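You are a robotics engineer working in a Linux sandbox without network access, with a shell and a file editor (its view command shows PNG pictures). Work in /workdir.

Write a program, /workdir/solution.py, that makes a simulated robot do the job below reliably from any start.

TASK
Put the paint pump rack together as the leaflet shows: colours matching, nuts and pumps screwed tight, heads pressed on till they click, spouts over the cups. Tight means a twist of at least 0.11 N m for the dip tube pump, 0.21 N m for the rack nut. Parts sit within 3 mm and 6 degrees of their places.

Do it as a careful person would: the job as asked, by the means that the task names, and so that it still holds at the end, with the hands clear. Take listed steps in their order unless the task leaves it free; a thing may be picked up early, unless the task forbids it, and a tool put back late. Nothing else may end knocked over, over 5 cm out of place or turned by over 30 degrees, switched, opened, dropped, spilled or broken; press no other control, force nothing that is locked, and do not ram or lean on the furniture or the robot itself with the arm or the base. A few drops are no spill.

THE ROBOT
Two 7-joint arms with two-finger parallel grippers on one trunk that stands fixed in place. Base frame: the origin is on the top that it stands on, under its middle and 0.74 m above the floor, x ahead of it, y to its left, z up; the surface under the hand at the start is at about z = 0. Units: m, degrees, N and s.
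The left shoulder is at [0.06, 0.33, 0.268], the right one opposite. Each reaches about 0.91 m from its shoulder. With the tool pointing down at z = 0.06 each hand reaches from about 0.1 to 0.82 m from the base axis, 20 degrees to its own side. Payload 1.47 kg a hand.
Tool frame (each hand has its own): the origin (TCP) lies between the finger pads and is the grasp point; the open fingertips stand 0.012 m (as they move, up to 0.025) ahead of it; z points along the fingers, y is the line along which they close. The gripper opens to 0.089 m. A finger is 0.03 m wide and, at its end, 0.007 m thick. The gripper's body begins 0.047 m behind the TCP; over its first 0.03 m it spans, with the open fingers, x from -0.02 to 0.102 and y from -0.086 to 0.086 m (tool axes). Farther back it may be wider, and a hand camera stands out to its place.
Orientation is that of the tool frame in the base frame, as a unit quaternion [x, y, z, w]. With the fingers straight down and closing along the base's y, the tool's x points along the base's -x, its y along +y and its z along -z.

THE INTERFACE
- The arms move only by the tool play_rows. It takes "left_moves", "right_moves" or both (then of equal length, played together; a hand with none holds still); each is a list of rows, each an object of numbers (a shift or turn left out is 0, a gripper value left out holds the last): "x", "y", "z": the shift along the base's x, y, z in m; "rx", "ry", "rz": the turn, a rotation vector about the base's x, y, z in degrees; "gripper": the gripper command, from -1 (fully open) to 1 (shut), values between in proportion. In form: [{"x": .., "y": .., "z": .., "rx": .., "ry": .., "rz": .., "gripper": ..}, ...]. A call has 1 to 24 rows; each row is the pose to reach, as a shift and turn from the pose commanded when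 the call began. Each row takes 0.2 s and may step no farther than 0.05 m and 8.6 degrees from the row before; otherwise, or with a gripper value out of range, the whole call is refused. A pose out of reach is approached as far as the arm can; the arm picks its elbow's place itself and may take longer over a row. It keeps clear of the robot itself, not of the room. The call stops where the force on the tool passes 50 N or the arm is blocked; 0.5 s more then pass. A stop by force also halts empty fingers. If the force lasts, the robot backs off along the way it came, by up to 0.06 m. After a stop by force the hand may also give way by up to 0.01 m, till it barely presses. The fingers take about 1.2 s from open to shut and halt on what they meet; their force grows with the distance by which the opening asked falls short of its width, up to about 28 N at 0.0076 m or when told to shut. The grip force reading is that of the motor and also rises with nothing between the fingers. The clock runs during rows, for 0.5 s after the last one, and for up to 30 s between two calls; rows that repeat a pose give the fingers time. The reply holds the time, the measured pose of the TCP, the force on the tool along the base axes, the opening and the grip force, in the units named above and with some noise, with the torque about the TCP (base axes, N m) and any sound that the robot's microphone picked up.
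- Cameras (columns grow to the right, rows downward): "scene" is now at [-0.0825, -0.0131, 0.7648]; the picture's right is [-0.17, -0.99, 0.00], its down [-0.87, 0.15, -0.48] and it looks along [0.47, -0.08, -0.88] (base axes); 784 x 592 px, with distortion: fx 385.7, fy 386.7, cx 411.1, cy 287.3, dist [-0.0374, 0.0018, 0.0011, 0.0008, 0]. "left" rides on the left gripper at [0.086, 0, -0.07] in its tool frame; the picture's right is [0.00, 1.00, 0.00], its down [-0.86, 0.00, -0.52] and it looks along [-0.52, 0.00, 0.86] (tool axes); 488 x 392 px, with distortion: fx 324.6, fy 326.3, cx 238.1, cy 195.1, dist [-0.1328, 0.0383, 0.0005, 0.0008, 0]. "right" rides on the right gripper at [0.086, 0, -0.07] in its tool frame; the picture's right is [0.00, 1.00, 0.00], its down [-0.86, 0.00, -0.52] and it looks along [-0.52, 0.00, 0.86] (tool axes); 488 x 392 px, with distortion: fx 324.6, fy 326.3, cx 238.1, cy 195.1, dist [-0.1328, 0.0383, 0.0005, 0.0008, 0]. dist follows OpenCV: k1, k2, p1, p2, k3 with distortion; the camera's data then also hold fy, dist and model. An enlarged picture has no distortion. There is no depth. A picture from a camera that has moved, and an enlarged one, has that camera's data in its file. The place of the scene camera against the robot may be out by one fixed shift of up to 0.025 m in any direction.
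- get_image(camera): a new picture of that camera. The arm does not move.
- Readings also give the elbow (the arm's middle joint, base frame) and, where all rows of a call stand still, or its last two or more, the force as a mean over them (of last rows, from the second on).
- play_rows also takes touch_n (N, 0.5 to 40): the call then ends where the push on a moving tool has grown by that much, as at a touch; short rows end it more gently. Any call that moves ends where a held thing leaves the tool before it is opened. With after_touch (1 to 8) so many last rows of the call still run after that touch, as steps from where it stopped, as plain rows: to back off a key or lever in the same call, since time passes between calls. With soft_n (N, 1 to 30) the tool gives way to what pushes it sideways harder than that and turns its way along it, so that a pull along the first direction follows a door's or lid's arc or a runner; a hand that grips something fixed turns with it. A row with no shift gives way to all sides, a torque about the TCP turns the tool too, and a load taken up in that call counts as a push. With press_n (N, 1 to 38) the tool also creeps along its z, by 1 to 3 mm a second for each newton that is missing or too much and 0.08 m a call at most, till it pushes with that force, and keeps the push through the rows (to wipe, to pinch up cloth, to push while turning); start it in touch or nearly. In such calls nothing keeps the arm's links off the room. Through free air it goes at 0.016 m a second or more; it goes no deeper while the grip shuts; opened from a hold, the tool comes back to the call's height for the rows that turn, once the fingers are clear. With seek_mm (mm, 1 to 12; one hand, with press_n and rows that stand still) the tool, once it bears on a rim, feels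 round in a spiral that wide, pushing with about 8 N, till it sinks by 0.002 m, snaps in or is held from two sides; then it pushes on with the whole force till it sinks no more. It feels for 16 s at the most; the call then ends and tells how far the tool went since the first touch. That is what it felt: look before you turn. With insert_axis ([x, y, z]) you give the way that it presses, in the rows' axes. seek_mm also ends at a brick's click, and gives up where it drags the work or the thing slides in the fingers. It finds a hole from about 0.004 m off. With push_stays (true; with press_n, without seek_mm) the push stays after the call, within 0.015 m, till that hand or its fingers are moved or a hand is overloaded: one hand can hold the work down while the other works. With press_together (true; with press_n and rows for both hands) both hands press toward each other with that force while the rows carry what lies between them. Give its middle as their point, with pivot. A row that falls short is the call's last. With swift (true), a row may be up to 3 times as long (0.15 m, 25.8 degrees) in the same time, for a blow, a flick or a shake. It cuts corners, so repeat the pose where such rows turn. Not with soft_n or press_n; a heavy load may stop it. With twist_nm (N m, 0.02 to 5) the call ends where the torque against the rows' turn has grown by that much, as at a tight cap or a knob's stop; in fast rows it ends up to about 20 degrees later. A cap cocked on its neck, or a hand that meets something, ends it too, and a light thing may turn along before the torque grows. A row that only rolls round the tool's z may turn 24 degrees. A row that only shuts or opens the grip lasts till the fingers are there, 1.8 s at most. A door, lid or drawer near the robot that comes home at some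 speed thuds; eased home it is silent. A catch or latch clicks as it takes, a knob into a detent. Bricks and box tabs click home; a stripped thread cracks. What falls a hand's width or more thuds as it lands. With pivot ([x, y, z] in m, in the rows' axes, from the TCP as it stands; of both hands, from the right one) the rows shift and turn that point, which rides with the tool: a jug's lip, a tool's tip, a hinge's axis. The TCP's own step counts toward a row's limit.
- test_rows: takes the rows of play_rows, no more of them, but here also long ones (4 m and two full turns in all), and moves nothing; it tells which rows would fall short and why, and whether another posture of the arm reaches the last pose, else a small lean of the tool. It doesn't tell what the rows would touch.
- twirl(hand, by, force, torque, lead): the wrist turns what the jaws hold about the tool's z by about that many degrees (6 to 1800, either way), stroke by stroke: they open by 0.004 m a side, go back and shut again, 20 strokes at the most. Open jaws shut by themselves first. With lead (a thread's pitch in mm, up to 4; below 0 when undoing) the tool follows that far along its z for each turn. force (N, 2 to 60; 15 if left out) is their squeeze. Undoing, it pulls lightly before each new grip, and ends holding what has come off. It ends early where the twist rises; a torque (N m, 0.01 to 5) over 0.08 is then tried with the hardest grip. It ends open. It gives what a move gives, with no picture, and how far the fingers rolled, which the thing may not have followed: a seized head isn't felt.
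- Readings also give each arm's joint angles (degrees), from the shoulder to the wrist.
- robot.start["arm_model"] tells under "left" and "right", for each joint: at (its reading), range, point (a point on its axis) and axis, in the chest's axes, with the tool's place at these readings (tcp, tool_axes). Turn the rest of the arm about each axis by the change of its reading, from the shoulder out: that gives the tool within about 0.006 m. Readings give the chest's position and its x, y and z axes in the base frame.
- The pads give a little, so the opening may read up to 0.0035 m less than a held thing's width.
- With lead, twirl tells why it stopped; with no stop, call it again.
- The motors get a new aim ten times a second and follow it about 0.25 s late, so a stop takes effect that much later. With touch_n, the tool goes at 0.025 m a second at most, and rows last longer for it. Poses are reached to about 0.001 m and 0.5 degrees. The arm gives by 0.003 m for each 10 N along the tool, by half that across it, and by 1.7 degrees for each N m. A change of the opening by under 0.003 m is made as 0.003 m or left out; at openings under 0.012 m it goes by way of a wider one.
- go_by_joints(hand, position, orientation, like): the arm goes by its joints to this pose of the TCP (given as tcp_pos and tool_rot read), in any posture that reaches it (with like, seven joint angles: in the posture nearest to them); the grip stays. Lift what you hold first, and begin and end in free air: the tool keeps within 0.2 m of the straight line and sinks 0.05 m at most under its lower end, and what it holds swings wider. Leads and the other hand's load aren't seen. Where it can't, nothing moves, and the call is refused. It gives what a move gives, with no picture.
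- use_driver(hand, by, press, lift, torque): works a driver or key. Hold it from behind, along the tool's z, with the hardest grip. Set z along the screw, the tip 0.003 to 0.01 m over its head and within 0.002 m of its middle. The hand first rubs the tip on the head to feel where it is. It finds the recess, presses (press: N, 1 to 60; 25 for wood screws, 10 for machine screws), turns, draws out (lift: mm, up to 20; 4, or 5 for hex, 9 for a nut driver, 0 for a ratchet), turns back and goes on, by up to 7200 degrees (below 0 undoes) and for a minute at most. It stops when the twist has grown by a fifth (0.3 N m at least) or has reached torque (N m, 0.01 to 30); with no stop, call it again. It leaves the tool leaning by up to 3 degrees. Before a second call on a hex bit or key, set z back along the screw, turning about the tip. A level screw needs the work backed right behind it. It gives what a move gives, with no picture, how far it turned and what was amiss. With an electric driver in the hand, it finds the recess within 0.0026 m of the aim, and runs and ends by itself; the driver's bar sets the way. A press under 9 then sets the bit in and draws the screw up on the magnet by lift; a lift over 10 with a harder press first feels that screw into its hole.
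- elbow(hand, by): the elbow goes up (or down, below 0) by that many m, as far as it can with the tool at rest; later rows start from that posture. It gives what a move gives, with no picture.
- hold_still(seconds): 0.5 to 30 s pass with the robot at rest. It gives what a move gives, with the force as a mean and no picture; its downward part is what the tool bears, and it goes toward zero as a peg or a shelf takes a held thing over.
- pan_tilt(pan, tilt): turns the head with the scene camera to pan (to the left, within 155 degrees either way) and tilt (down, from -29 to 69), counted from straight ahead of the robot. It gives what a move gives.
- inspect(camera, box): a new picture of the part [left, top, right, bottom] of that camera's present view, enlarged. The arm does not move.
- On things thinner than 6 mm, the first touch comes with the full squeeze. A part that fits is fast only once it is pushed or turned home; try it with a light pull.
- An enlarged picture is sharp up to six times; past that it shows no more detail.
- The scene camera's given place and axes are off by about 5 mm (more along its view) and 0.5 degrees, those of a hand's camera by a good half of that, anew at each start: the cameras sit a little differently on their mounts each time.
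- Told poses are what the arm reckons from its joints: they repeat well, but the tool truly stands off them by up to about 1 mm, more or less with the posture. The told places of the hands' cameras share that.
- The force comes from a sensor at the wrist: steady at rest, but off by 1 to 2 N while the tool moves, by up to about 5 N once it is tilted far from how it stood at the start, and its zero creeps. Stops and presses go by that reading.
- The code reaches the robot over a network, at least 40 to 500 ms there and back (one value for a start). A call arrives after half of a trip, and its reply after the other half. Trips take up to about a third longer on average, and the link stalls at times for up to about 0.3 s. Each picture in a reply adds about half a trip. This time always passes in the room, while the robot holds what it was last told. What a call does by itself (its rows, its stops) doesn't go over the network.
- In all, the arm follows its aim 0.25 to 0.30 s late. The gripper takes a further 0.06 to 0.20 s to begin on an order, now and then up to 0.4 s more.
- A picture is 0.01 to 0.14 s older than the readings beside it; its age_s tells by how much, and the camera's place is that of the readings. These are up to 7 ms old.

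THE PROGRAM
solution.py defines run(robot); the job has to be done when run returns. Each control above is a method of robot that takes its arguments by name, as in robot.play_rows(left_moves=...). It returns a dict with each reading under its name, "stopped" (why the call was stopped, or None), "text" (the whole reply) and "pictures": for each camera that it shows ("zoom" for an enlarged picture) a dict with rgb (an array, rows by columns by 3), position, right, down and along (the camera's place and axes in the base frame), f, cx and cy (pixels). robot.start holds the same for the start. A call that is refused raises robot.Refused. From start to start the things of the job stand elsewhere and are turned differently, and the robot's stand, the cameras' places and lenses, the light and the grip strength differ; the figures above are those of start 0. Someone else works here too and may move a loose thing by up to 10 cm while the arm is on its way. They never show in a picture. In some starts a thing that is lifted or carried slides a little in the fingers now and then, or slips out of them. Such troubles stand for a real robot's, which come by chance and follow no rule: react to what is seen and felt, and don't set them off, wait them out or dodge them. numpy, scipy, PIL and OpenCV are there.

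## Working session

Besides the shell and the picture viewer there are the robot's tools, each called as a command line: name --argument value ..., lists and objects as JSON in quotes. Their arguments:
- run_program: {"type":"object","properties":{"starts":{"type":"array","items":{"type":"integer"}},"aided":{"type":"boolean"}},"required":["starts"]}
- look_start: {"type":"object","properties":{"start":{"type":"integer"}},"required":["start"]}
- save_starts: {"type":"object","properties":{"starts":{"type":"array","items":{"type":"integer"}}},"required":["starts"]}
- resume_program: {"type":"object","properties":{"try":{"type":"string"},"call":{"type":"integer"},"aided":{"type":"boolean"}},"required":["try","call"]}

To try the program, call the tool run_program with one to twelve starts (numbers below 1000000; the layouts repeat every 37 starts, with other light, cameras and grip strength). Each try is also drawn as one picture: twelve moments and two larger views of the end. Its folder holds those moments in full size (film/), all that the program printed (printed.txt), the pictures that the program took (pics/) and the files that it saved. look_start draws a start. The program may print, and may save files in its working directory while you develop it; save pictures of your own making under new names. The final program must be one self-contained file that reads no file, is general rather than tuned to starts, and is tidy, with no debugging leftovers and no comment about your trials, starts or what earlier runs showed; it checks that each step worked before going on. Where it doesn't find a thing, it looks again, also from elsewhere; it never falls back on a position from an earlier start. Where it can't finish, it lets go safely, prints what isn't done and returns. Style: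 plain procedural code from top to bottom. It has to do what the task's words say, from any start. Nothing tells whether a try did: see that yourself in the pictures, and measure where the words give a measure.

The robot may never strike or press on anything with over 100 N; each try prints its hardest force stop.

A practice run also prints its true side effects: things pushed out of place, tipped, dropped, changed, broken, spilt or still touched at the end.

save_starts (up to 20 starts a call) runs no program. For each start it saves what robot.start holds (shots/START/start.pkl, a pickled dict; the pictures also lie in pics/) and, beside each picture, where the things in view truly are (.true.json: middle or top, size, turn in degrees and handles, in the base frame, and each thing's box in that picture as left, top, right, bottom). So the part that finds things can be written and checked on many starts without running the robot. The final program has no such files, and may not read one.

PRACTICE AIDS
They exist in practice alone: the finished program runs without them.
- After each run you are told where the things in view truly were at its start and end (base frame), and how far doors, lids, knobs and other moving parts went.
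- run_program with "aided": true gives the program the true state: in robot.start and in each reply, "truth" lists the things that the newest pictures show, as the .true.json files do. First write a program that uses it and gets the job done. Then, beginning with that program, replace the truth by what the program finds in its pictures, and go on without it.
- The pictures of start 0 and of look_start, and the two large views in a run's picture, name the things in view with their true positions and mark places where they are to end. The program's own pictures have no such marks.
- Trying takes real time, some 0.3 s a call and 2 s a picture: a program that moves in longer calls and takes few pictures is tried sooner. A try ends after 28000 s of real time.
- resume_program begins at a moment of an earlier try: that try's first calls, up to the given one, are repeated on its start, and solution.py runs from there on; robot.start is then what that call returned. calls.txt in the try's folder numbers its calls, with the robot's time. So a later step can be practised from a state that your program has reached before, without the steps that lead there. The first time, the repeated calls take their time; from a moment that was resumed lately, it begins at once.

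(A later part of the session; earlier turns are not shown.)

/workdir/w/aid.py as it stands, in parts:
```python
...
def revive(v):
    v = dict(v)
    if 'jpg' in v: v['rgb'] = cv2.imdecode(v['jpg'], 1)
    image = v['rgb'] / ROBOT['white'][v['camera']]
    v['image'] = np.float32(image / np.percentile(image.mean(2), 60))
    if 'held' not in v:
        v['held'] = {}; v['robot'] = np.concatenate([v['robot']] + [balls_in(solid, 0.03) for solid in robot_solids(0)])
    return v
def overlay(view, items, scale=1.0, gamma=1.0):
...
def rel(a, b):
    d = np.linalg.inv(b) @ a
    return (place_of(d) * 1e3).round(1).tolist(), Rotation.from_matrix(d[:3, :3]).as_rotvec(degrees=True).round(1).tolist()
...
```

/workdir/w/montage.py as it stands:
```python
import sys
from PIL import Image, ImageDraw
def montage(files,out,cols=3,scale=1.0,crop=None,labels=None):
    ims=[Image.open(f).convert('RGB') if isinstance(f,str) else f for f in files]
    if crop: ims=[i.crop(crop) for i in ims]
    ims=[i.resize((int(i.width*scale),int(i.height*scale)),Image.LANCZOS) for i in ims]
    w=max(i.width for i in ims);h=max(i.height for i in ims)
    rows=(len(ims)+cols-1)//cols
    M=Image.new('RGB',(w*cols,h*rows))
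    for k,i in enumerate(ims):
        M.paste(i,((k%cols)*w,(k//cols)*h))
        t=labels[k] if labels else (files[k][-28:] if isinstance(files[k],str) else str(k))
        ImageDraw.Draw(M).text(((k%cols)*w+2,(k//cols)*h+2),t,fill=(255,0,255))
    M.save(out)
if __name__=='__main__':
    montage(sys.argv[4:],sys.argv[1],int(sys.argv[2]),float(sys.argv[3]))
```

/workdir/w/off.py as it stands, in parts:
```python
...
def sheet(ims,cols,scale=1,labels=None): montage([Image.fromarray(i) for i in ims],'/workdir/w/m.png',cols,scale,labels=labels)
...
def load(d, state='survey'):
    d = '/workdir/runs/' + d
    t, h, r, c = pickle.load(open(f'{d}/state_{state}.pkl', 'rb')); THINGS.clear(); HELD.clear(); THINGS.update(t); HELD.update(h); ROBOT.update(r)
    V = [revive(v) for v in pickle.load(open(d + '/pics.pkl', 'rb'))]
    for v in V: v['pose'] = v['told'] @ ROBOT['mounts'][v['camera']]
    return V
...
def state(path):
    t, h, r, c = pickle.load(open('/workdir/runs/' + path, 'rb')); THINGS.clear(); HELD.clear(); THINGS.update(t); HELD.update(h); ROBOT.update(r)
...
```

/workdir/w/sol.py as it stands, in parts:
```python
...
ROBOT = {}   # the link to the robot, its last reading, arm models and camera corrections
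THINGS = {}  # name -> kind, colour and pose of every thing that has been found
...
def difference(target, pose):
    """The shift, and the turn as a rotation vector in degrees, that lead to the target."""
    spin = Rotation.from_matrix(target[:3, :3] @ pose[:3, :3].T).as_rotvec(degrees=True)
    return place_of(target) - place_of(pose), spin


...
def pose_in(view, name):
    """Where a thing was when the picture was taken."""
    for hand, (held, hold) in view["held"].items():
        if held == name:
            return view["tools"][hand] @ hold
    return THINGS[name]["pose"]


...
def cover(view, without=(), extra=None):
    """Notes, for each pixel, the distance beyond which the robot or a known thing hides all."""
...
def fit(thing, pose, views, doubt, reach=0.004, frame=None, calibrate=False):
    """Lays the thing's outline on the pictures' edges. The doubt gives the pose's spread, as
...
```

View /workdir/runs/030_start2/film.png

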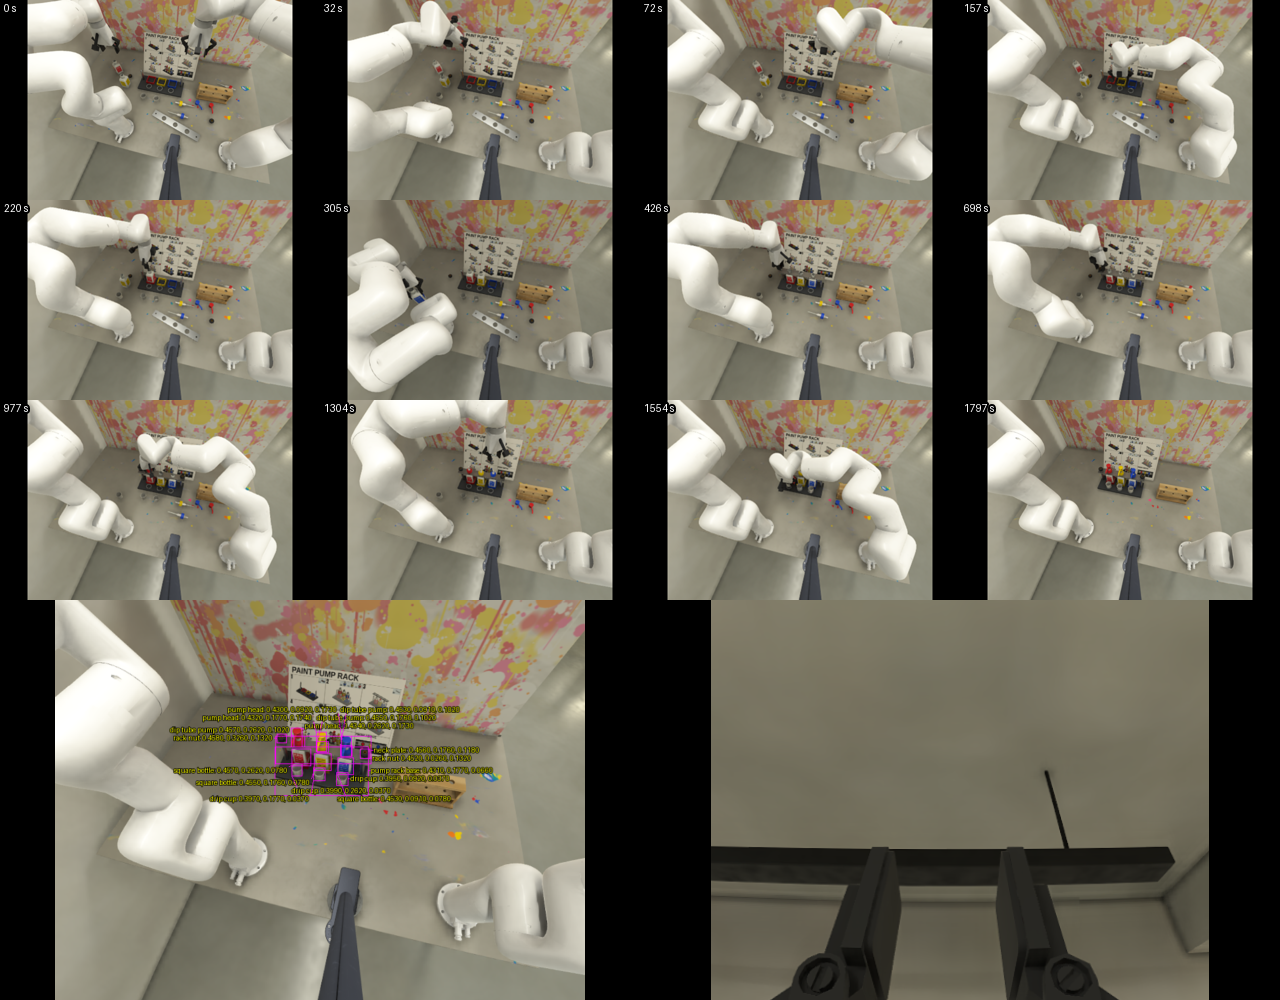

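```bash
cd /workdir && for s in 0 2 4 6; do echo == $s; grep -v -E "^CP|  hold 0\.[5-9]|  push |heard: snap|stem_enters True|is_down True|  seat .*score 0\.[6-9]|plan .*way \[0.0, 0.0, 0.03\]" runs/030_start$s/printed.txt | sed -E 's/ F \[[^]]*\]//; s/stopped \((left|right) hand\): //' | cut -c1-170; done
```

```text
== 0
   161 survey missing []
   161  plan red bottle  ('left', 0.4, 0.014, 0.052, 'lean', 0, 'way', [0.0, 0.0, 0.03]) cpu 0.2
   216  plan yellow bottle  ('left', 0.2, 0.014, 0.052, 'lean', 0, 'way', [0.0, 0.0, 0.03]) cpu 0.2
   259  plan blue bottle  ('right', 0.3, 0.014, 0.052, 'lean', 0, 'way', [0.0, 0.0, 0.03]) cpu 0.2
   295   recheck rack True ([1.6, -0.1, 0.0], [0.0, -0.0, -0.1])
   311  plan plate  ('right', 5.0, 0.007, 0.047, 'lean', 0, 'way', [0.0, 0.0, 0.03]) cpu 0.7
   356   seat plate ([0.2, 0.2, 0.3], [0.0, -0.8, 0.0]) score 0.57 seen 2.95
   356  plan nut 1  ('left', 1.1, 0.014, 0.03, 'lean', 0, 'way', [0.0, 0.0, 0.03]) cpu 0.2
   366   recheck stand True ([2.0, 0.5, 0.0], [0.0, 0.0, 0.2])
   407   ! play_rows left hand out of reach, approached as far as the arm can: row 9 (row 9: joint 7 at its end (1 is at the shoulder); short by 0.0 m and 1.0 degrees)
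   413   thread_takes False [0.1, 0.0, -2.7] w 0.0288 
   424   ! play_rows left hand out of reach, approached as far as the arm can: row 9 (row 9: joint 7 at its end (1 is at the shoulder); short by 0.0 m and 1.0 degrees)
   430   thread_takes False [0.9, -0.7, -2.5] w 0.0288 
   442   ! play_rows left hand out of reach, approached as far as the arm can: row 9 (row 9: joint 7 at its end (1 is at the shoulder); short by 0.0 m and 1.0 degrees)
   448   thread_takes False [-0.4, 1.0, -3.0] w 0.0288 
   459   ! play_rows left hand out of reach, approached as far as the arm can: row 9 (row 9: joint 7 at its end (1 is at the shoulder); short by 0.0 m and 1.0 degrees)
   465   thread_takes False [0.6, -0.1, -2.6] w 0.0288 
   476   ! play_rows left hand out of reach, approached as far as the arm can: row 9 (row 9: joint 7 at its end (1 is at the shoulder); short by 0.0 m and 2.0 degrees)
   482   thread_takes False [-1.0, -1.1, -2.8] w 0.0288 
   494   ! play_rows left hand out of reach, approached as far as the arm can: row 9 (row 9: joint 7 at its end (1 is at the shoulder); short by 0.0 m and 2.0 degrees)
   500   thread_takes False [-1.4, 0.4, -2.9] w 0.0284 
   511   ! play_rows left hand out of reach, approached as far as the arm can: row 9 (row 9: joint 7 at its end (1 is at the shoulder); short by 0.0 m and 2.0 degrees)
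   517   thread_takes False [0.8, 0.1, -2.9] w 0.0284 
   529   ! play_rows left hand out of reach, approached as far as the arm can: row 9 (row 9: joint 7 at its end (1 is at the shoulder); short by 0.0 m and 2.0 degrees)
   535   thread_takes False [1.0, -1.2, -3.0] w 0.0284 
   547   ! play_rows left hand out of reach, approached as far as the arm can: row 9 (row 9: joint 7 at its end (1 is at the shoulder); short by 0.0 m and 2.0 degrees)
   552   thread_takes False [-1.3, 1.7, -3.1] w 0.0284 
   564   ! play_rows left hand out of reach, approached as far as the arm can: row 9 (row 9: joint 7 at its end (1 is at the shoulder); short by 0.0 m and 2.0 degrees)
   570   thread_takes False [-0.3, 1.3, -3.0] w 0.0284 
   582   ! play_rows left hand out of reach, approached as far as the arm can: row 9 (row 9: joint 7 at its end (1 is at the shoulder); short by 0.0 m and 2.0 degrees)
   587   thread_takes False [-0.5, -1.3, -3.2] w 0.0284 
   599   ! play_rows left hand out of reach, approached as far as the arm can: row 9 (row 9: joint 7 at its end (1 is at the shoulder); short by 0.0 m and 2.0 degrees)
   605   thread_takes False [-2.2, 1.2, -3.4] w 0.0284 
   617   ! play_rows left hand out of reach, approached as far as the arm can: row 9 (row 9: joint 7 at its end (1 is at the shoulder); short by 0.0 m and 2.0 degrees)
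   622   thread_takes False [0.8, 0.3, -3.3] w 0.0284 
nut 1: the nut 1 does not go in
   626   set_down nut 1
   640  plan nut 1  ('right', 0.6, 0.014, 0.03, 'lean', 0, 'way', [0.0, 0.0, 0.03]) cpu 0.2
   696   thread_takes True [-1.0, 0.0, -2.8] w 0.0304 
   766   twirl z 0.1545 fingers rolled: 960.0 | strokes: 6
   834   twirl z 0.1519 fingers rolled: 900.0 | strokes: 6
   863   twirl z 0.1520 fingers rolled: 144.0 | strokes: 3 | stopped: the twist at the wrist rose to the torque asked for
   865  plan nut 2  None cpu 0.1
   865  plan nut 2 relay ('right', 2.8, 0.014, 0.03, 'lean', 15, 'way', [0.0, 0.0, 0.03]) cpu 0.3
   890   set_down nut 2
   905  plan nut 2  ('right', 0.6, 0.014, 0.03, 'lean', 0, 'way', [0.0, 0.0, 0.03]) cpu 0.2
   908   recheck rack None ([0.0, 0.0, 0.0], [-0.0, 0.0, -0.0])
   952   thread_takes True [1.6, -0.3, -2.5] w 0.0308 
  1023   twirl z 0.1547 fingers rolled: 980.0 | strokes: 6
  1090   twirl z 0.1520 fingers rolled: 890.0 | strokes: 6
  1119   twirl z 0.1520 fingers rolled: 122.0 | strokes: 3 | stopped: the twist at the wrist rose to the torque asked for
  1121  plan red pump  None cpu 0.1
  1121  plan red pump relay ('right', 4.8, 0.014, 0.009, 'lean', 75, 'way', [0.0, 0.0, 0.03]) cpu 1.1
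red pump: the fingers have missed the red pump
  1148  plan red pump  None cpu 0.1
  1148  plan red pump relay ('right', 5.4, 0.014, 0.009, 'lean', 60, 'way', [0.0, 0.0, 0.03]) cpu 1.0
  1154   recheck red pump True ([1.7, 3.0, 0.5], [-0.0, -2.4, -0.2])
  1160   recheck red pump False ([0.0, 0.0, 0.0], [0.0, -0.0, -0.0])
  1166  plan red pump  ('right', 10.8, 0.007, 0.038, 'lean', 60, 'way', [0.0, 0.0, 0.03]) cpu 0.2
  1171   recheck red pump True ([1.8, 1.6, -0.3], [1.9, -3.0, -0.1])
  1178   recheck red pump True ([-2.3, 0.3, -0.1], [0.5, 3.9, 0.0])
  1196   recheck rack True ([-0.6, 1.6, -0.0], [-0.0, -0.0, -0.0])
  1246   ! play_rows left hand out of reach, approached as far as the arm can: row 8 (row 8: joint 7 at its end (1 is at the shoulder); short by 0.0 m and 1.0 degrees)
  1246   thread_takes True [0.0, -1.1, -1.0] w 0.0384 
  1309   twirl z 0.1540 fingers rolled: 655.0 | strokes: 6 | stopped: the twist at the wrist rose to the torque asked for
  1311  plan yellow pump  ('right', 12.2, 0.007, 0.038, 'lean', 75, 'way', [0.03, 0.003, 0.004]) cpu 0.1
  1324   recheck yellow pump True ([3.4, -0.0, 0.3], [0.0, -1.6, 0.0])
  1332   recheck yellow pump True ([-2.3, -0.1, -0.5], [0.2, 0.4, -0.0])
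  1352   hold 0.45 ([0.4, 0.1, -0.3], [-0.3, -0.3, 0.0]) w 0.0372
  1355   hold 0.43 ([-0.1, 0.1, -0.1], [0.0, 0.0, 0.0]) w 0.0372
  1355   recheck rack None ([0.0, 0.0, 0.0], [0.0, -0.0, 0.0])
  1395   thread_takes True [-0.0, -0.4, -1.7] w 0.0384 
  1448   twirl z 0.1530 fingers rolled: 505.0 | strokes: 5 | stopped: the twist at the wrist rose to the torque asked for
  1450   seat yellow pump ([-0.2, -0.2, 0.6], [-0.1, 0.3, -0.0]) score 0.56 seen 1.61
  1450  plan blue pump  ('right', 3.8, 0.014, 0.038, 'lean', 30, 'way', [0.0, 0.0, 0.03]) cpu 1.6
  1467   recheck blue pump True ([-1.8, 0.5, 0.2], [-0.1, 1.8, 0.0])
REFUSED go_by_joints it found no way there; nothing moved
REFUSED go_by_joints it found no way there; nothing moved
REFUSED go_by_joints it found no way there; nothing moved
  1543   ! play_rows left hand out of reach, approached as far as the arm can: row 13 (row 13: joint 7 at its end (1 is at the shoulder); short by 0.0 m and 6.0 degrees)
  1543   thread_takes True [0.2, 0.1, -1.0] w 0.0372 
  1608   twirl z 0.1529 fingers rolled: 599.0 | strokes: 6 | stopped: the twist at the wrist rose to the torque asked for
  1610  plan cup 1  ('right', 2.0, 0.014, 0.038, 'lean', 12, 'way', [0.0, 0.0, 0.03]) cpu 0.9
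  1663   is_down False [0.3, 0.4, 9.1] w 0.0384 
  1666   is_down False [-0.3, -0.7, 9.5] w 0.0384 
  1673  plan cup 2  ('left', 1.8, 0.014, 0.038, 'lean', 12, 'way', [0.0, 0.0, 0.03]) cpu 0.5
  1712   recheck rack True ([-1.8, -0.1, 0.0], [-0.0, 0.0, -0.5])
  1724   is_down False [0.2, -0.0, 8.8] w 0.0384 
  1727   is_down False [0.5, -0.1, 9.4] w 0.0384 
  1734  plan cup 3  ('left', 1.7, 0.014, 0.038, 'lean', 12, 'way', [0.0, 0.0, 0.03]) cpu 0.4
  1779   is_down False [-0.1, 0.2, 8.2] w 0.0379 
  1782   is_down False [0.3, -0.1, 9.2] w 0.0379 
  1789  plan red head  ('right', 0.8, 0.014, 0.029, 'lean', 0, 'way', [0.0, 0.0, 0.03]) cpu 0.1
  1806   recheck stand True ([1.6, 0.2, -0.0], [-0.0, -0.0, 0.1])
  1869  plan yellow head  ('left', 2.5, 0.014, 0.029, 'lean', 0, 'way', [0.0, 0.0, 0.03]) cpu 0.1
  1943  plan blue head  None cpu 0.1
  1943  plan blue head relay ('left', 2.2, 0.014, 0.029, 'lean', 15, 'way', [0.0, 0.0, 0.03]) cpu 0.2
  1971   set_down blue head
  1986  plan blue head  ('left', 0.7, 0.014, 0.029, 'lean', 0, 'way', [0.0, 0.0, 0.03]) cpu 0.2
  1990   recheck rack None ([0.0, 0.0, 0.0], [-0.0, 0.0, -0.0])
The rack is put together.
== 2
   160 survey missing []
   160  plan red bottle  ('left', 0.3, 0.014, 0.052, 'lean', 0, 'way', [0.0, 0.0, 0.03]) cpu 0.1
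   202   hold 0.45 ([1.2, 0.4, -1.2], [0.0, 0.2, 0.1]) w 0.0521
   219  plan yellow bottle  ('left', 0.4, 0.014, 0.052, 'lean', 0, 'way', [0.0, 0.0, 0.03]) cpu 0.1
   266  plan blue bottle  ('left', 1.7, 0.014, 0.052, 'lean', 24, 'way', [0.0, 0.0, 0.03]) cpu 0.3
   272   recheck blue bottle False ([-0.0, 0.0, 0.0], [-0.0, -0.0, 0.0])
   272   find blue bottle
   279   found blue bottle [0.162 0.467 0.   ] [-0.  0.  1.]
   279  plan blue bottle  ('left', 1.8, 0.014, 0.052, 'lean', 12, 'way', [0.0, 0.0, 0.03]) cpu 0.2
   284   recheck cup 2 None ([0.0, -0.0, 0.0], [0.0, 0.0, 0.0])
   326  plan plate  ('right', 3.6, 0.014, 0.047, 'lean', 0, 'way', [0.0, 0.0, 0.03]) cpu 0.5
   364   hold 0.28 ([-0.2, 0.5, 0.3], [-0.1, 0.0, -0.1]) w 0.0467
   370   hold 0.35 ([-0.1, -0.1, 0.4], [-0.1, 0.4, -0.0]) w 0.0467
   370   recheck rack True ([1.7, 0.5, 0.0], [-0.0, -0.0, 0.1])
   381   seat plate ([-0.2, 0.5, 0.8], [-0.0, 0.9, 0.2]) score 0.47 seen 3.08
   381  plan nut 1  ('left', 0.6, 0.014, 0.03, 'lean', 0, 'way', [0.0, 0.0, 0.03]) cpu 0.2
   438   ! play_rows left hand out of reach, approached as far as the arm can: row 16 (row 16: joint 7 at its end (1 is at the shoulder); short by 0.0 m and 6.0 degrees)
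   443   thread_takes False [0.1, -0.5, -3.6] w 0.0308 
   455   ! play_rows left hand out of reach, approached as far as the arm can: row 16 (row 16: joint 7 at its end (1 is at the shoulder); short by 0.0 m and 7.0 degrees)
   460   thread_takes False [0.6, -0.3, -3.8] w 0.0308 
   472   ! play_rows left hand out of reach, approached as far as the arm can: row 16 (row 16: joint 7 at its end (1 is at the shoulder); short by 0.0 m and 6.0 degrees)
   478   thread_takes False [-0.4, 0.5, -3.8] w 0.0305 
   489   ! play_rows left hand out of reach, approached as far as the arm can: row 16 (row 16: joint 7 at its end (1 is at the shoulder); short by 0.0 m and 6.0 degrees)
   495   thread_takes False [-0.1, -0.8, -4.0] w 0.0305 
   506   ! play_rows left hand out of reach, approached as far as the arm can: row 16 (row 16: joint 7 at its end (1 is at the shoulder); short by 0.0 m and 7.0 degrees)
   512   thread_takes False [-1.0, 0.7, -4.5] w 0.0305 
   524   ! play_rows left hand out of reach, approached as far as the arm can: row 16 (row 16: joint 7 at its end (1 is at the shoulder); short by 0.0 m and 7.0 degrees)
   524   thread_takes True [-1.1, 2.2, -5.1] w 0.0305 
   592   twirl z 0.1565 fingers rolled: 880.0 | strokes: 6
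   658   twirl z 0.1531 fingers rolled: 890.0 | strokes: 6
   698   twirl z 0.1538 fingers rolled: 219.0 | strokes: 4 | stopped: the twist at the wrist rose to the torque asked for
   700  plan nut 2  ('left', 0.5, 0.014, 0.03, 'lean', 0, 'way', [0.0, 0.0, 0.03]) cpu 0.1
   711   recheck nut 2 True ([1.9, 0.8, 0.0], [-0.0, -0.0, 0.0])
   747   ! play_rows left hand out of reach, approached as far as the arm can: row 14 (row 14: joint 7 at its end (1 is at the shoulder); short by 0.0 m and 6.0 degrees)
   747   thread_takes True [1.8, -0.2, -3.4] w 0.0297 
   814   twirl z 0.1527 fingers rolled: 880.0 | strokes: 6
   880   twirl z 0.1507 fingers rolled: 890.0 | strokes: 6
   919   twirl z 0.1482 fingers rolled: 289.0 | strokes: 4 | stopped: the twist at the wrist rose to the torque asked for
   921  plan red pump  ('right', 3.6, 0.014, 0.038, 'lean', 15, 'way', [0.0, 0.0, 0.03]) cpu 0.7
   962   hold 0.47 ([0.7, -0.2, -1.1], [-0.3, 0.2, 0.0]) w 0.0373
   965   hold 0.43 ([0.7, 0.3, 0.1], [0.3, 0.2, -0.0]) w 0.0373
  1014   ! play_rows left hand out of reach, approached as far as the arm can: row 15 (row 15: joint 7 at its end (1 is at the shoulder); short by 0.0 m and 4.0 degrees)
  1014   thread_takes True [-0.9, -1.2, 0.0] w 0.0373 
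  1080   twirl z 0.1545 fingers rolled: 572.0 | strokes: 6 | stopped: the twist at the wrist rose to the torque asked for
  1081   seat red pump ([-0.1, 0.3, 0.1], [0.1, 0.4, -0.0]) score 0.58 seen 1.56
  1081  plan yellow pump  ('left', 3.7, 0.014, 0.038, 'lean', 30, 'way', [0.0, 0.0, 0.03]) cpu 1.3
  1092   recheck yellow pump True ([1.7, 0.6, 0.3], [0.0, -0.0, -0.1])
  1092   recheck rack None ([0.0, 0.0, 0.0], [0.0, -0.0, -0.0])
  1092   recheck blue pump True ([-0.3, -1.7, 0.2], [-0.2, 0.9, -0.0])
REFUSED go_by_joints it found no way there; nothing moved
REFUSED go_by_joints it found no way there; nothing moved
  1139   is_down False [-0.8, 0.2, 6.4] w 0.0373 
  1142   is_down False [-0.4, -0.0, 6.9] w 0.0373 
  1183   thread_takes True [-0.7, 1.0, -1.6] w 0.0373 
  1238   twirl z 0.1543 fingers rolled: 502.0 | strokes: 6 | stopped: the twist at the wrist rose to the torque asked for
  1240   seat yellow pump ([-0.1, 0.3, 0.4], [-0.0, 0.1, 0.0]) score 0.58 seen 1.58
  1240  plan blue pump  ('left', 4.8, 0.014, 0.038, 'lean', 30, 'way', [0.0, 0.0, 0.03]) cpu 1.4
  1281   hold 0.48 ([0.7, -0.2, 0.1], [0.0, -0.1, -0.0]) w 0.0381
  1325   ! play_rows left hand out of reach, approached as far as the arm can: row 9 (row 9: joint 7 at its end (1 is at the shoulder); short by 0.0 m and 4.0 degrees)
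  1330   thread_takes False [0.6, -1.1, 0.1] w 0.0381 
  1338   thread_takes True [0.7, -1.7, -2.0] w 0.0381 
  1402   twirl z 0.1524 fingers rolled: 529.0 | strokes: 6 | stopped: the twist at the wrist rose to the torque asked for
  1403   seat blue pump ([-0.2, -0.3, 1.0], [-0.3, 0.0, -0.0]) score 0.57 seen 1.61
  1403  plan cup 1  ('left', 2.0, 0.014, 0.038, 'lean', 12, 'way', [0.0, 0.0, 0.03]) cpu 1.0
  1446   is_down False [0.3, 0.1, 7.5] w 0.0375 
  1449   is_down False [-0.2, -0.2, 9.3] w 0.0375 
  1457  plan cup 2  ('left', 2.0, 0.014, 0.038, 'lean', 12, 'way', [0.0, 0.0, 0.03]) cpu 0.8
  1507  plan cup 3  ('right', 2.0, 0.014, 0.038, 'lean', 12, 'way', [0.0, 0.0, 0.03]) cpu 0.9
  1560   is_down False [-0.3, -0.5, 8.8] w 0.0389 
  1563   is_down False [-0.1, -0.2, 9.0] w 0.0389 
  1570  plan red head  ('left', 3.8, 0.014, 0.029, 'lean', 0, 'way', [0.0, 0.0, 0.03]) cpu 0.6
  1654  plan yellow head  ('left', 4.5, 0.014, 0.029, 'lean', 0, 'way', [0.0, 0.0, 0.03]) cpu 0.4
  1716   seat yellow head ([-0.6, 0.5, -1.6], [0.2, -0.9, -0.3]) score 0.57 seen 2.28
  1716  plan blue head  ('right', 3.4, 0.014, 0.029, 'lean', 0, 'way', [0.0, 0.0, 0.03]) cpu 0.2
  1730   recheck stand True ([-1.6, -0.5, -0.0], [0.0, 0.0, 0.3])
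The rack is put together.
== 4
   161 survey missing []
   161  plan red bottle  ('left', 0.3, 0.014, 0.052, 'lean', 0, 'way', [0.0, 0.0, 0.03]) cpu 0.1
   223  plan yellow bottle  ('left', 0.5, 0.014, 0.052, 'lean', 0, 'way', [0.0, 0.0, 0.03]) cpu 0.1
   228   recheck cup 2 None ([0.0, 0.0, 0.0], [0.0, 0.0, -0.0])
   269  plan blue bottle  ('left', 0.2, 0.014, 0.052, 'lean', 0, 'way', [0.0, 0.0, 0.03]) cpu 0.1
   316  plan plate  ('right', 2.3, 0.014, 0.047, 'lean', 0, 'way', [0.0, 0.0, 0.03]) cpu 0.8
   355   recheck rack True ([-2.5, -0.1, 0.0], [0.0, 0.0, 0.1])
   361   hold 0.45 ([0.3, -0.3, 0.3], [-0.0, -0.2, -0.1]) w 0.0468
   361   recheck rack True ([2.3, 1.0, 0.0], [-0.0, 0.0, 0.2])
   367   is_down False [-0.5, 0.2, 25.7] w 0.0468 
   371   is_down False [0.9, -0.3, 25.3] w 0.0468 
   374   is_down False [-0.2, 0.5, 23.4] w 0.0468 
   378   is_down False [0.2, 0.4, 25.6] w 0.0468 
   382   is_down False [0.2, -0.2, 26.9] w 0.0468 
   390   seat plate ([0.2, -0.6, 0.4], [0.1, -0.8, 0.3]) score 0.55 seen 2.93
   390  plan nut 1  ('right', 0.9, 0.014, 0.03, 'lean', 0, 'way', [0.0, 0.0, 0.03]) cpu 0.2
   440   thread_takes True [-0.3, 2.4, -3.0] w 0.0296 
   507   twirl z 0.1534 fingers rolled: 960.0 | strokes: 6
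   572   twirl z 0.1510 fingers rolled: 890.0 | strokes: 6
   601   twirl z 0.1507 fingers rolled: 123.0 | strokes: 3 | stopped: the twist at the wrist rose to the torque asked for
   603  plan nut 2  None cpu 0.1
   603  plan nut 2 relay ('right', 1.6, 0.014, 0.03, 'lean', 15, 'way', [0.0, 0.0, 0.03]) cpu 0.3
   629   set_down nut 2
   631   recheck rack None ([0.0, 0.0, 0.0], [0.0, -0.0, 0.0])
   644  plan nut 2  ('left', 0.6, 0.014, 0.03, 'lean', 0, 'way', [0.0, 0.0, 0.03]) cpu 0.2
   696   ! play_rows left hand out of reach, approached as far as the arm can: row 15 (row 15: joint 7 at its end (1 is at the shoulder); short by 0.0 m and 4.0 degrees)
   696   thread_takes True [0.4, 1.0, -3.8] w 0.0299 
   765   twirl z 0.1544 fingers rolled: 880.0 | strokes: 6
   830   twirl z 0.1506 fingers rolled: 890.0 | strokes: 6
   870   twirl z 0.1493 fingers rolled: 274.0 | strokes: 4 | stopped: the twist at the wrist rose to the torque asked for
   872   recheck rack True ([-1.5, 1.6, 0.0], [0.0, -0.0, 0.7])
   872  plan red pump  ('left', 6.9, 0.014, 0.038, 'lean', 75, 'way', [0.0, 0.0, 0.03]) cpu 0.6
   878   recheck blue pump True ([1.9, 0.4, 0.2], [0.2, 1.0, -0.1])
   905   recheck rack True ([-1.7, -1.2, 0.0], [0.0, -0.0, 0.5])
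   908   recheck rack True ([1.9, 0.7, 0.0], [-0.0, -0.0, -2.8])
   917   is_down False [-0.4, 0.2, 27.2] w 0.038 
   920   is_down False [-0.6, -0.3, 29.6] w 0.038 
   925   is_down False [0.1, -0.2, 7.0] w 0.038 
   929   is_down False [0.3, -0.2, 6.6] w 0.038 
   932   is_down False [-1.9, 2.0, 7.0] w 0.038 
   936   is_down False [-0.9, 0.8, 7.1] w 0.038 
   939   is_down False [-0.6, -0.9, 7.6] w 0.038 
   943   is_down False [-1.8, 0.0, 7.1] w 0.0385 
   947   is_down False [1.8, 0.2, 7.3] w 0.0385 
   980   ! play_rows left hand out of reach, approached as far as the arm can: row 16 (row 16: joint 2, 7 at its end (1 is at the shoulder); short by 0.0 m and 1.0 degree
   980   thread_takes True [-1.9, -4.6, -1.3] w 0.0372 
   986   ! play_rows left hand out of reach, approached as far as the arm can: row 1 (row 1: joint 2, 7 at its end (1 is at the shoulder); short by 0.004 m and 2.0 degree
  1047   twirl z 0.1578 fingers rolled: 573.0 | strokes: 6 | stopped: the twist at the wrist rose to the torque asked for
  1049   recheck rack True ([2.2, -1.5, 0.0], [0.0, -0.0, -0.3])
  1049   seat red pump ([0.4, -1.1, 0.3], [0.1, 0.5, 0.0]) score 0.58 seen 1.56
  1049  plan yellow pump  None cpu 0.0
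  1049  plan yellow pump relay ('left', 7.0, 0.007, 0.009, 'lean', 30, 'way', [0.0, 0.0, 0.03]) cpu 0.4
  1058   recheck yellow pump True ([2.7, 0.6, 0.6], [-0.0, 0.3, -0.1])
  1058   recheck stand True ([0.3, -1.9, -0.0], [0.0, 0.0, 0.1])
  1058   recheck red head None ([0.0, 0.0, 0.0], [0.0, 0.0, -0.0])
  1058   recheck blue pump None ([0.0, 0.0, 0.0], [0.0, -0.0, -0.0])
  1078   set_down yellow pump
  1083   recheck rack True ([1.6, -0.1, -0.0], [0.0, 0.0, -0.2])
  1096  plan yellow pump  ('right', 4.9, 0.014, 0.038, 'lean', 45, 'way', [0.0, 0.0, 0.03]) cpu 1.4
  1111   recheck yellow pump True ([2.6, 0.4, -0.4], [-0.1, 0.7, -0.1])
  1118   recheck yellow pump True ([-3.0, 0.1, 0.1], [0.0, -0.0, 0.0])
REFUSED go_by_joints it found no way there; nothing moved
  1155   is_down False [0.7, 0.2, 6.6] w 0.0372 
  1158   is_down False [0.2, 0.2, 6.8] w 0.0372 
  1162   is_down False [0.0, -0.5, 6.4] w 0.0372 
  1184   recheck rack True ([-2.1, 1.5, 0.0], [0.0, -0.0, -0.1])
  1204   ! play_rows left hand out of reach, approached as far as the arm can: row 16 (row 16: joint 7 at its end (1 is at the shoulder); short by 0.0 m and 7.0 degrees)
  1204   thread_takes True [-0.7, -1.0, -2.3] w 0.0372 
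  1269   twirl z 0.1525 fingers rolled: 573.0 | strokes: 6 | stopped: the twist at the wrist rose to the torque asked for
  1271   seat yellow pump ([0.6, 1.1, -1.0], [0.4, 0.6, 0.0]) score 0.51 seen 1.56
  1271  plan blue pump  ('left', 3.7, 0.014, 0.038, 'lean', 30, 'way', [0.0, 0.0, 0.03]) cpu 1.4
  1285   recheck blue pump True ([-2.9, 0.2, 1.0], [-0.2, -0.4, 0.0])
  1346   ! play_rows left hand out of reach, approached as far as the arm can: row 8 (row 8: joint 7 at its end (1 is at the shoulder); short by 0.0 m and 1.0 degrees)
  1346   thread_takes True [0.1, -1.6, -0.1] w 0.038 
  1410   twirl z 0.1539 fingers rolled: 650.0 | strokes: 6 | stopped: the twist at the wrist rose to the torque asked for
  1412   seat blue pump ([-0.4, 0.1, 1.2], [-0.0, 0.3, -0.0]) score 0.57 seen 1.58
  1412  plan cup 1  ('right', 2.5, 0.014, 0.038, 'lean', 24, 'way', [0.0, 0.0, 0.03]) cpu 1.3
REFUSED go_by_joints it found no way there; nothing moved
REFUSED go_by_joints it found no way there; nothing moved
  1469   is_down False [0.6, 0.1, 8.4] w 0.0385 
  1473   is_down False [0.1, -0.4, 9.1] w 0.0385 
  1481  plan cup 2  ('left', 2.6, 0.014, 0.038, 'lean', 12, 'way', [0.0, 0.0, 0.03]) cpu 1.5
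  1501   recheck rack True ([-0.5, 2.1, 0.0], [-0.0, 0.0, 0.1])
  1540   is_down False [-0.1, 0.1, 7.7] w 0.038 
  1543   is_down False [-0.7, -0.1, 8.7] w 0.038 
  1551  plan cup 3  ('right', 2.5, 0.014, 0.038, 'lean', 12, 'way', [0.0, 0.0, 0.03]) cpu 1.5
REFUSED go_by_joints it found no way there; nothing moved
REFUSED go_by_joints it found no way there; nothing moved
  1613   is_down False [-0.1, -0.5, 7.7] w 0.0387 
  1617   is_down False [-0.2, 0.2, 8.8] w 0.0387 
  1624  plan red head  ('left', 0.7, 0.014, 0.029, 'lean', 0, 'way', [0.0, 0.0, 0.03]) cpu 0.2
  1702  plan yellow head  ('left', 0.6, 0.014, 0.029, 'lean', 0, 'way', [0.0, 0.0, 0.03]) cpu 0.1
  1772  plan blue head  ('left', 0.5, 0.014, 0.029, 'lean', 0, 'way', [0.0, 0.0, 0.03]) cpu 0.1
The rack is put together.
== 6
   144 survey missing []
   144  plan red bottle  ('left', 0.4, 0.014, 0.052, 'lean', 0, 'way', [0.0, 0.0, 0.03]) cpu 0.1
   182   hold 0.49 ([-0.1, -0.2, -0.6], [-0.1, -0.2, -0.0]) w 0.0519
   197  plan yellow bottle  ('left', 0.4, 0.014, 0.052, 'lean', 0, 'way', [0.0, 0.0, 0.03]) cpu 0.1
   200   recheck yellow bottle True ([-1.9, 0.5, 0.0], [-0.0, -0.0, 0.2])
   236  plan blue bottle  ('left', 0.4, 0.014, 0.052, 'lean', 0, 'way', [0.0, 0.0, 0.03]) cpu 0.1
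   277  plan plate  ('right', 2.2, 0.014, 0.047, 'lean', 0, 'way', [0.0, 0.0, 0.03]) cpu 0.8
   313   hold 0.48 ([0.0, -0.1, 0.6], [-0.2, 0.2, -0.0]) w 0.0467
   318   hold 0.43 ([0.1, -0.2, 0.1], [0.0, -0.2, -0.0]) w 0.0467
   327   seat plate ([0.0, -0.1, 0.3], [-0.1, 1.0, -0.1]) score 0.53 seen 2.93
   327  plan nut 1  ('left', 0.6, 0.014, 0.03, 'lean', 0, 'way', [0.0, 0.0, 0.03]) cpu 0.2
   340   recheck cup 2 None ([0.0, 0.0, 0.0], [0.0, -0.0, -0.0])
   379   ! play_rows left hand out of reach, approached as far as the arm can: row 16 (row 16: joint 2, 7 at its end (1 is at the shoulder); short by 0.0 m and 7.0 degree
   384   thread_takes False [0.9, 1.1, -2.0] w 0.0307 
   395   ! play_rows left hand out of reach, approached as far as the arm can: row 16 (row 16: joint 2, 7 at its end (1 is at the shoulder); short by 0.0 m and 7.0 degree
   395   thread_takes True [0.9, -0.0, -3.3] w 0.0307 
   466   twirl z 0.1556 fingers rolled: 880.0 | strokes: 6
   533   twirl z 0.1535 fingers rolled: 890.0 | strokes: 6
   583   twirl z 0.1530 fingers rolled: 308.0 | strokes: 5 | stopped: the twist at the wrist rose to the torque asked for
   584  plan nut 2  ('right', 0.5, 0.014, 0.03, 'lean', 0, 'way', [0.0, 0.0, 0.03]) cpu 0.2
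   637   thread_takes True [-0.8, -0.9, -3.1] w 0.0287 
   705   twirl z 0.1547 fingers rolled: 970.0 | strokes: 6
   770   twirl z 0.1520 fingers rolled: 890.0 | strokes: 6
   798   twirl z 0.1513 fingers rolled: 122.0 | strokes: 3 | stopped: the twist at the wrist rose to the torque asked for
   800  plan red pump  None cpu 0.1
   800  plan red pump relay ('right', 4.3, 0.014, 0.038, 'lean', 105, 'way', [0.0, 0.0, 0.03]) cpu 0.2
   804   recheck red pump True ([-2.5, 0.3, -0.1], [0.1, 0.5, 0.0])
   822   set_down red pump
   838  plan red pump  ('left', 4.5, 0.014, 0.038, 'lean', 30, 'way', [0.0, 0.0, 0.03]) cpu 1.3
   852   recheck red pump True ([-0.3, -12.4, 1.4], [0.3, 0.0, 0.6])
   852  plan red pump  ('left', 4.6, 0.014, 0.038, 'lean', 45, 'way', [0.0, 0.0, 0.03]) cpu 1.3
REFUSED go_by_joints it found no way there; nothing moved
REFUSED go_by_joints it found no way there; nothing moved
   884   hold 0.48 ([1.0, 0.3, -0.2], [-0.0, -0.3, 0.0]) w 0.0377
   895   is_down False [-0.4, -0.6, 6.6] w 0.0377 
   898   is_down False [0.1, 0.5, 6.0] w 0.0377 
   929   ! play_rows left hand out of reach, approached as far as the arm can: row 15 (row 15: joint 2, 7 at its end (1 is at the shoulder); short by 0.0 m and 5.0 degree
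   929   thread_takes True [-1.4, -2.5, -1.2] w 0.0371 
   995   twirl z 0.1541 fingers rolled: 599.0 | strokes: 6 | stopped: the twist at the wrist rose to the torque asked for
   996   recheck rack True ([1.1, -2.0, 0.0], [0.0, -0.0, -0.2])
   996   seat red pump ([-0.9, -0.2, 0.8], [0.1, 0.3, -0.0]) score 0.56 seen 1.56
   996  plan yellow pump  ('right', 4.8, 0.014, 0.038, 'lean', 15, 'way', [-0.002, -0.03, 0.008]) cpu 0.6
  1009   recheck yellow pump True ([1.2, 17.2, -1.7], [-9.1, -1.2, 1.2])
  1009   recheck blue pump True ([2.1, 1.7, -0.3], [-0.0, -0.2, -0.2])
  1009  plan yellow pump  ('right', 2.7, 0.014, 0.038, 'lean', 15, 'way', [0.002, -0.03, 0.009]) cpu 0.5
  1020   recheck yellow pump True ([-2.0, 0.2, 0.6], [0.1, -0.7, 0.0])
  1037   hold 0.47 ([0.1, 0.3, -0.5], [0.1, 0.4, -0.0]) w 0.038
  1041   hold 0.41 ([0.1, 0.3, -0.2], [-0.0, 0.0, 0.0]) w 0.038
  1087   ! play_rows left hand out of reach, approached as far as the arm can: row 16 (row 16: joint 7 at its end (1 is at the shoulder); short by 0.0 m and 6.0 degrees)
  1087   thread_takes True [0.3, -0.9, -0.5] w 0.0377 
  1150   twirl z 0.1551 fingers rolled: 573.0 | strokes: 6 | stopped: the twist at the wrist rose to the torque asked for
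  1152  plan blue pump  ('right', 7.7, 0.014, 0.038, 'lean', 75, 'way', [0.027, -0.012, 0.004]) cpu 0.5
  1165   recheck blue pump True ([-0.6, -0.8, 0.4], [0.2, -2.7, -0.1])
  1190   hold 0.49 ([0.1, 0.1, 0.4], [-0.2, 0.1, 0.0]) w 0.038
  1193   hold 0.47 ([-0.3, -0.0, 0.5], [-0.0, 0.4, 0.0]) w 0.038
  1193   recheck rack None ([0.0, -0.0, 0.0], [0.0, 0.0, 0.0])
  1235   ! play_rows left hand out of reach, approached as far as the arm can: row 8 (row 8: joint 7 at its end (1 is at the shoulder); short by 0.0 m and 2.0 degrees)
  1241   thread_takes False [-0.1, -0.2, 0.1] w 0.0371 
  1248   thread_takes True [0.2, -0.8, -2.0] w 0.0371 
  1310   twirl z 0.1519 fingers rolled: 523.0 | strokes: 6 | stopped: the twist at the wrist rose to the torque asked for
  1312   seat blue pump ([-0.2, -0.6, 1.3], [0.1, 0.0, 0.0]) score 0.57 seen 1.61
  1312  plan cup 1  ('left', 1.9, 0.014, 0.038, 'lean', 12, 'way', [0.0, 0.0, 0.03]) cpu 0.7
  1353   is_down False [-0.2, -0.6, 9.2] w 0.0383 
  1356   is_down False [-0.3, -0.3, 8.9] w 0.0383 
  1362  plan cup 2  ('left', 1.8, 0.014, 0.038, 'lean', 12, 'way', [0.0, 0.0, 0.03]) cpu 0.6
  1402   is_down False [-0.2, -0.9, 8.0] w 0.0383 
  1405   is_down False [0.2, 0.4, 8.9] w 0.0383 
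  1408   is_down False [0.2, -0.1, 7.8] w 0.0383 
  1414  plan cup 3  ('left', 2.4, 0.014, 0.038, 'lean', 12, 'way', [0.0, 0.0, 0.03]) cpu 1.5
  1456   is_down False [-0.1, 0.2, 8.4] w 0.0383 
  1460   is_down False [-0.2, -0.1, 9.1] w 0.0383 
  1466  plan red head  ('left', 1.3, 0.014, 0.029, 'lean', 0, 'way', [0.0, 0.0, 0.03]) cpu 0.1
  1528  plan yellow head  ('left', 0.6, 0.014, 0.029, 'lean', 0, 'way', [0.0, 0.0, 0.03]) cpu 0.1
  1533   recheck blue head True ([-1.6, 0.3, 0.0], [-0.0, 0.0, 0.1])
  1586  plan blue head  ('right', 0.7, 0.014, 0.029, 'lean', 0, 'way', [0.0, 0.0, 0.03]) cpu 0.2
  1599   recheck stand True ([1.7, -0.5, -0.0], [-0.0, -0.0, 0.1])
The rack is put together.
```

```bash
cd /workdir && cat >> w/off.py <<'EOF'
def at(d, tag, i=0):
    f = sorted(glob.glob(f'/workdir/runs/{d}/state_{tag}_*.pkl'), key=lambda f: int(f.split('_')[-1][:-4]))[i]
    state(f[len('/workdir/runs/'):]); return f
def pics(d, tag=None, lo=0, hi=10**9):
    V = [revive(v) for v in pickle.load(open(f'/workdir/runs/{d}/pics.pkl', 'rb')) if (tag is None or v['tag'] == tag) and lo <= v['n'] <= hi]
    for v in V: v['pose'] = v['told'] @ ROBOT['mounts'][v['camera']]
    return V
EOF
cat > /tmp/t.py <<'EOF'
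exec(open('/workdir/w/off.py').read())
d='030_start6'; at(d,'cup_3'); V=pics(d,'cup 3')
print([(v['n'],v['camera'],list(v['held'])) for v in V])
ims=[]
for v in V[-4:]:
    cover(v,('cup 3',))
    items=[(THINGS['rack'],THINGS['rack']['pose'])]
    if v['held']: items.append((THINGS['cup 3'],pose_in(v,'cup 3')))
    ims.append(overlay(v,items,640/v['rgb'].shape[1])[:480])
sheet(ims,2)
EOF
python3 /tmp/t.py
```

```text
[(624, 'left', []), (625, 'scene', []), (628, 'left', []), (629, 'scene', []), (641, 'left', ['left']), (642, 'scene', ['left']), (644, 'left', ['left']), (645, 'scene', ['left']), (658, 'left', []), (659, 'scene', [])]
```

View /workdir/w/m.png

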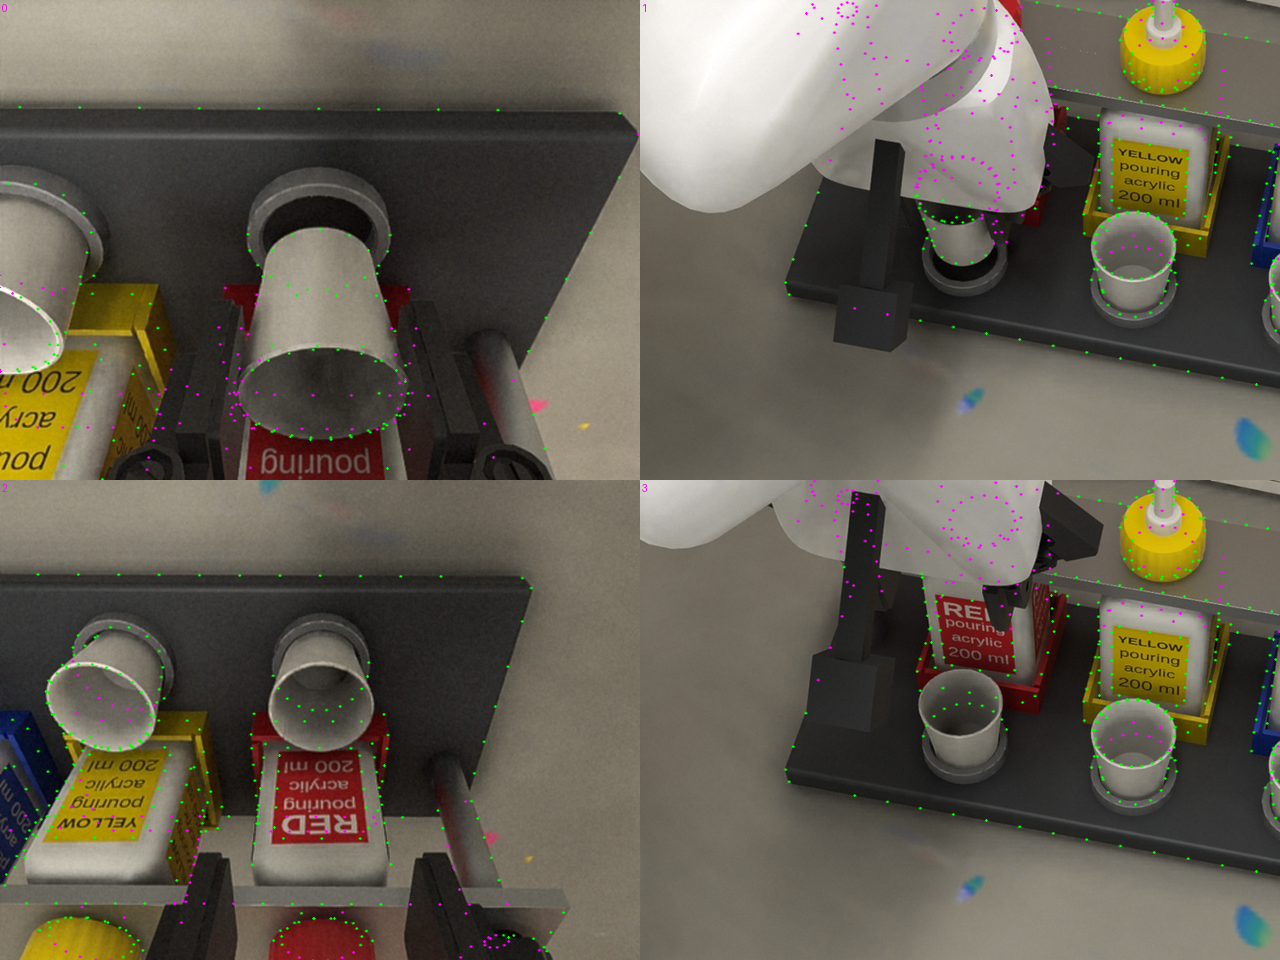

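```bash
cd /workdir && for k in bottle plate pump cup; do echo $k; for s in 0 2 4 6; do awk -v k=$k '/^CP/{on=index($2,k)} on&&/is_down True/{gsub(/[\[\],]/,""); printf "%s ",$6} on&&/ seat /{match($0,/\(\[[^]]*\]/); x=substr($0,RSTART,RLENGTH); split(x,a,","); printf "(s%s ",a[3]}' runs/030_start$s/printed.txt; echo; done; done
cat > /tmp/t.py <<'EOF'
exec(open('/workdir/w/off.py').read())
for d in ('030_start6','030_start2','030_start4','030_start0'):
  for tag in ('cup 1','cup 3'):
    at(d,tag.replace(' ','_')); V=pics(d,tag); V=[v for v in V if v['held']][-2:]
    for v in V: cover(v,('rack',))
    R=THINGS['rack']; out=[]
    for vs in (V,V[:1]):
        for dz in (0,0.002):
            p,_=fit(R,R['pose'],vs,(0.01,0.01,dz,0,0,8),0.003); out.append(rel(p,R['pose'])[0])
    h=V[0]['camera']; c=pose_in(V[0],tag)
    for v in V: cover(v,(tag,))
    p,_=fit(THINGS[tag],c,V,(0.003,0.003,0.003,3,3,0),0.002)
    print(d,tag,h,out,'cup',difference(p,c)[0].round(4)*1e3,difference(p,np.eye(4))[1].round(1)*(1,1,0), 'axis',p[:3,2].round(3))
EOF
python3 /tmp/t.py
```

```text
bottle
0.2 (s -0.2] 0.5 (s 0.0] 1.1 (s 0.2] 
-0.5 (s 0.1] 0.4 (s -0.6] 1.0 (s 0.1] 
1.0 (s 0.3] 0.5 (s 0.8] 0.1 (s 0.6] 
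0.3 (s -0.1] 0.5 (s 0.2] 1.0 (s -0.2] 
plate
0.7 (s 0.3] 
0.7 (s 0.8] 
0.2 (s 0.4] 
0.2 (s 0.3] 
pump
0.2 -0.4 (s 0.8] 0.7 0.0 (s 0.6] 2.4 0.4 (s 0.8] 
0.2 0.8 (s 0.1] 0.1 0.8 (s 0.4] 0.5 0.3 0.1 (s 1.0] 
0.5 -0.4 (s 0.3] 0.1 -1.0 (s -1.0] 1.3 0.5 (s 1.2] 
1.4 -0.1 (s 0.8] 0.0 1.0 (s -0.5] 0.3 -0.1 0.1 (s 1.3] 
cup
1.4 (s 1.5] 1.4 (s 1.2] 1.3 (s 1.2] 
1.3 (s 1.2] 0.6 (s 0.3] 1.1 (s 1.5] 
1.1 (s 1.7] 0.7 (s 1.5] 1.1 (s 1.5] 
1.2 (s 1.9] 1.0 (s 1.8] 0.8 (s 1.9] 
030_start6 cup 1 left [[0.8, -0.0, -0.0], [0.8, -0.0, -0.5], [0.7, -0.0, -0.0], [0.7, -0.0, -0.4]] cup [-0.7 -0.1  0.3] [ 1.6 -0.7  0. ] axis [ 0.017 -0.016  1.   ]
030_start6 cup 3 left [[0.1, -0.4, 0.0], [0.1, -0.4, 0.4], [0.2, -0.4, 0.0], [0.1, -0.4, 0.5]] cup [-0.3 -0.4 -0.3] [0.5 0.5 0. ] axis [0.007 0.005 1.   ]
030_start2 cup 1 left [[0.3, -0.2, -0.0], [0.4, -0.2, -0.5], [0.1, -0.1, -0.0], [0.2, -0.1, -0.5]] cup [ 0.1 -1.5  0.1] [-1.8 -2.2 -0. ] axis [0.011 0.037 0.999]
030_start2 cup 3 right [[0.9, 0.6, 0.0], [0.8, 0.6, 0.7], [1.3, 0.7, 0.0], [1.2, 0.7, 0.7]] cup [ 0.3  0.2 -0. ] [0.2 0.4 0. ] axis [0.005 0.003 1.   ]
030_start4 cup 1 right [[0.7, -0.4, -0.0], [0.7, -0.4, -0.4], [0.6, -0.4, -0.0], [0.6, -0.4, -0.4]] cup [-0.2 -0.   0.1] [-0.8 -1.5 -0. ] axis [0.006 0.02  1.   ]
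030_start4 cup 3 right [[1.3, -1.6, 0.0], [1.3, -1.6, 0.2], [1.3, -1.7, 0.0], [1.3, -1.7, 0.3]] cup [ 0.2 -0.3 -0.4] [-0.4  0.2 -0. ] axis [ 0.006 -0.001  1.   ]
030_start0 cup 1 right [[1.1, 0.5, -0.0], [1.1, 0.5, -0.0], [0.9, 0.3, -0.0], [0.9, 0.3, -0.1]] cup [0.2 0.3 0.2] [ 0.7 -0.6  0. ] axis [ 0.007 -0.008  1.   ]
030_start0 cup 3 left [[0.1, -0.6, 0.0], [-0.0, -0.7, 1.1], [0.1, -0.7, 0.0], [0.0, -0.7, 1.0]] cup [ 0.2  0.2 -0.2] [-0.9  0.1 -0. ] axis [0.009 0.013 1.   ]
```

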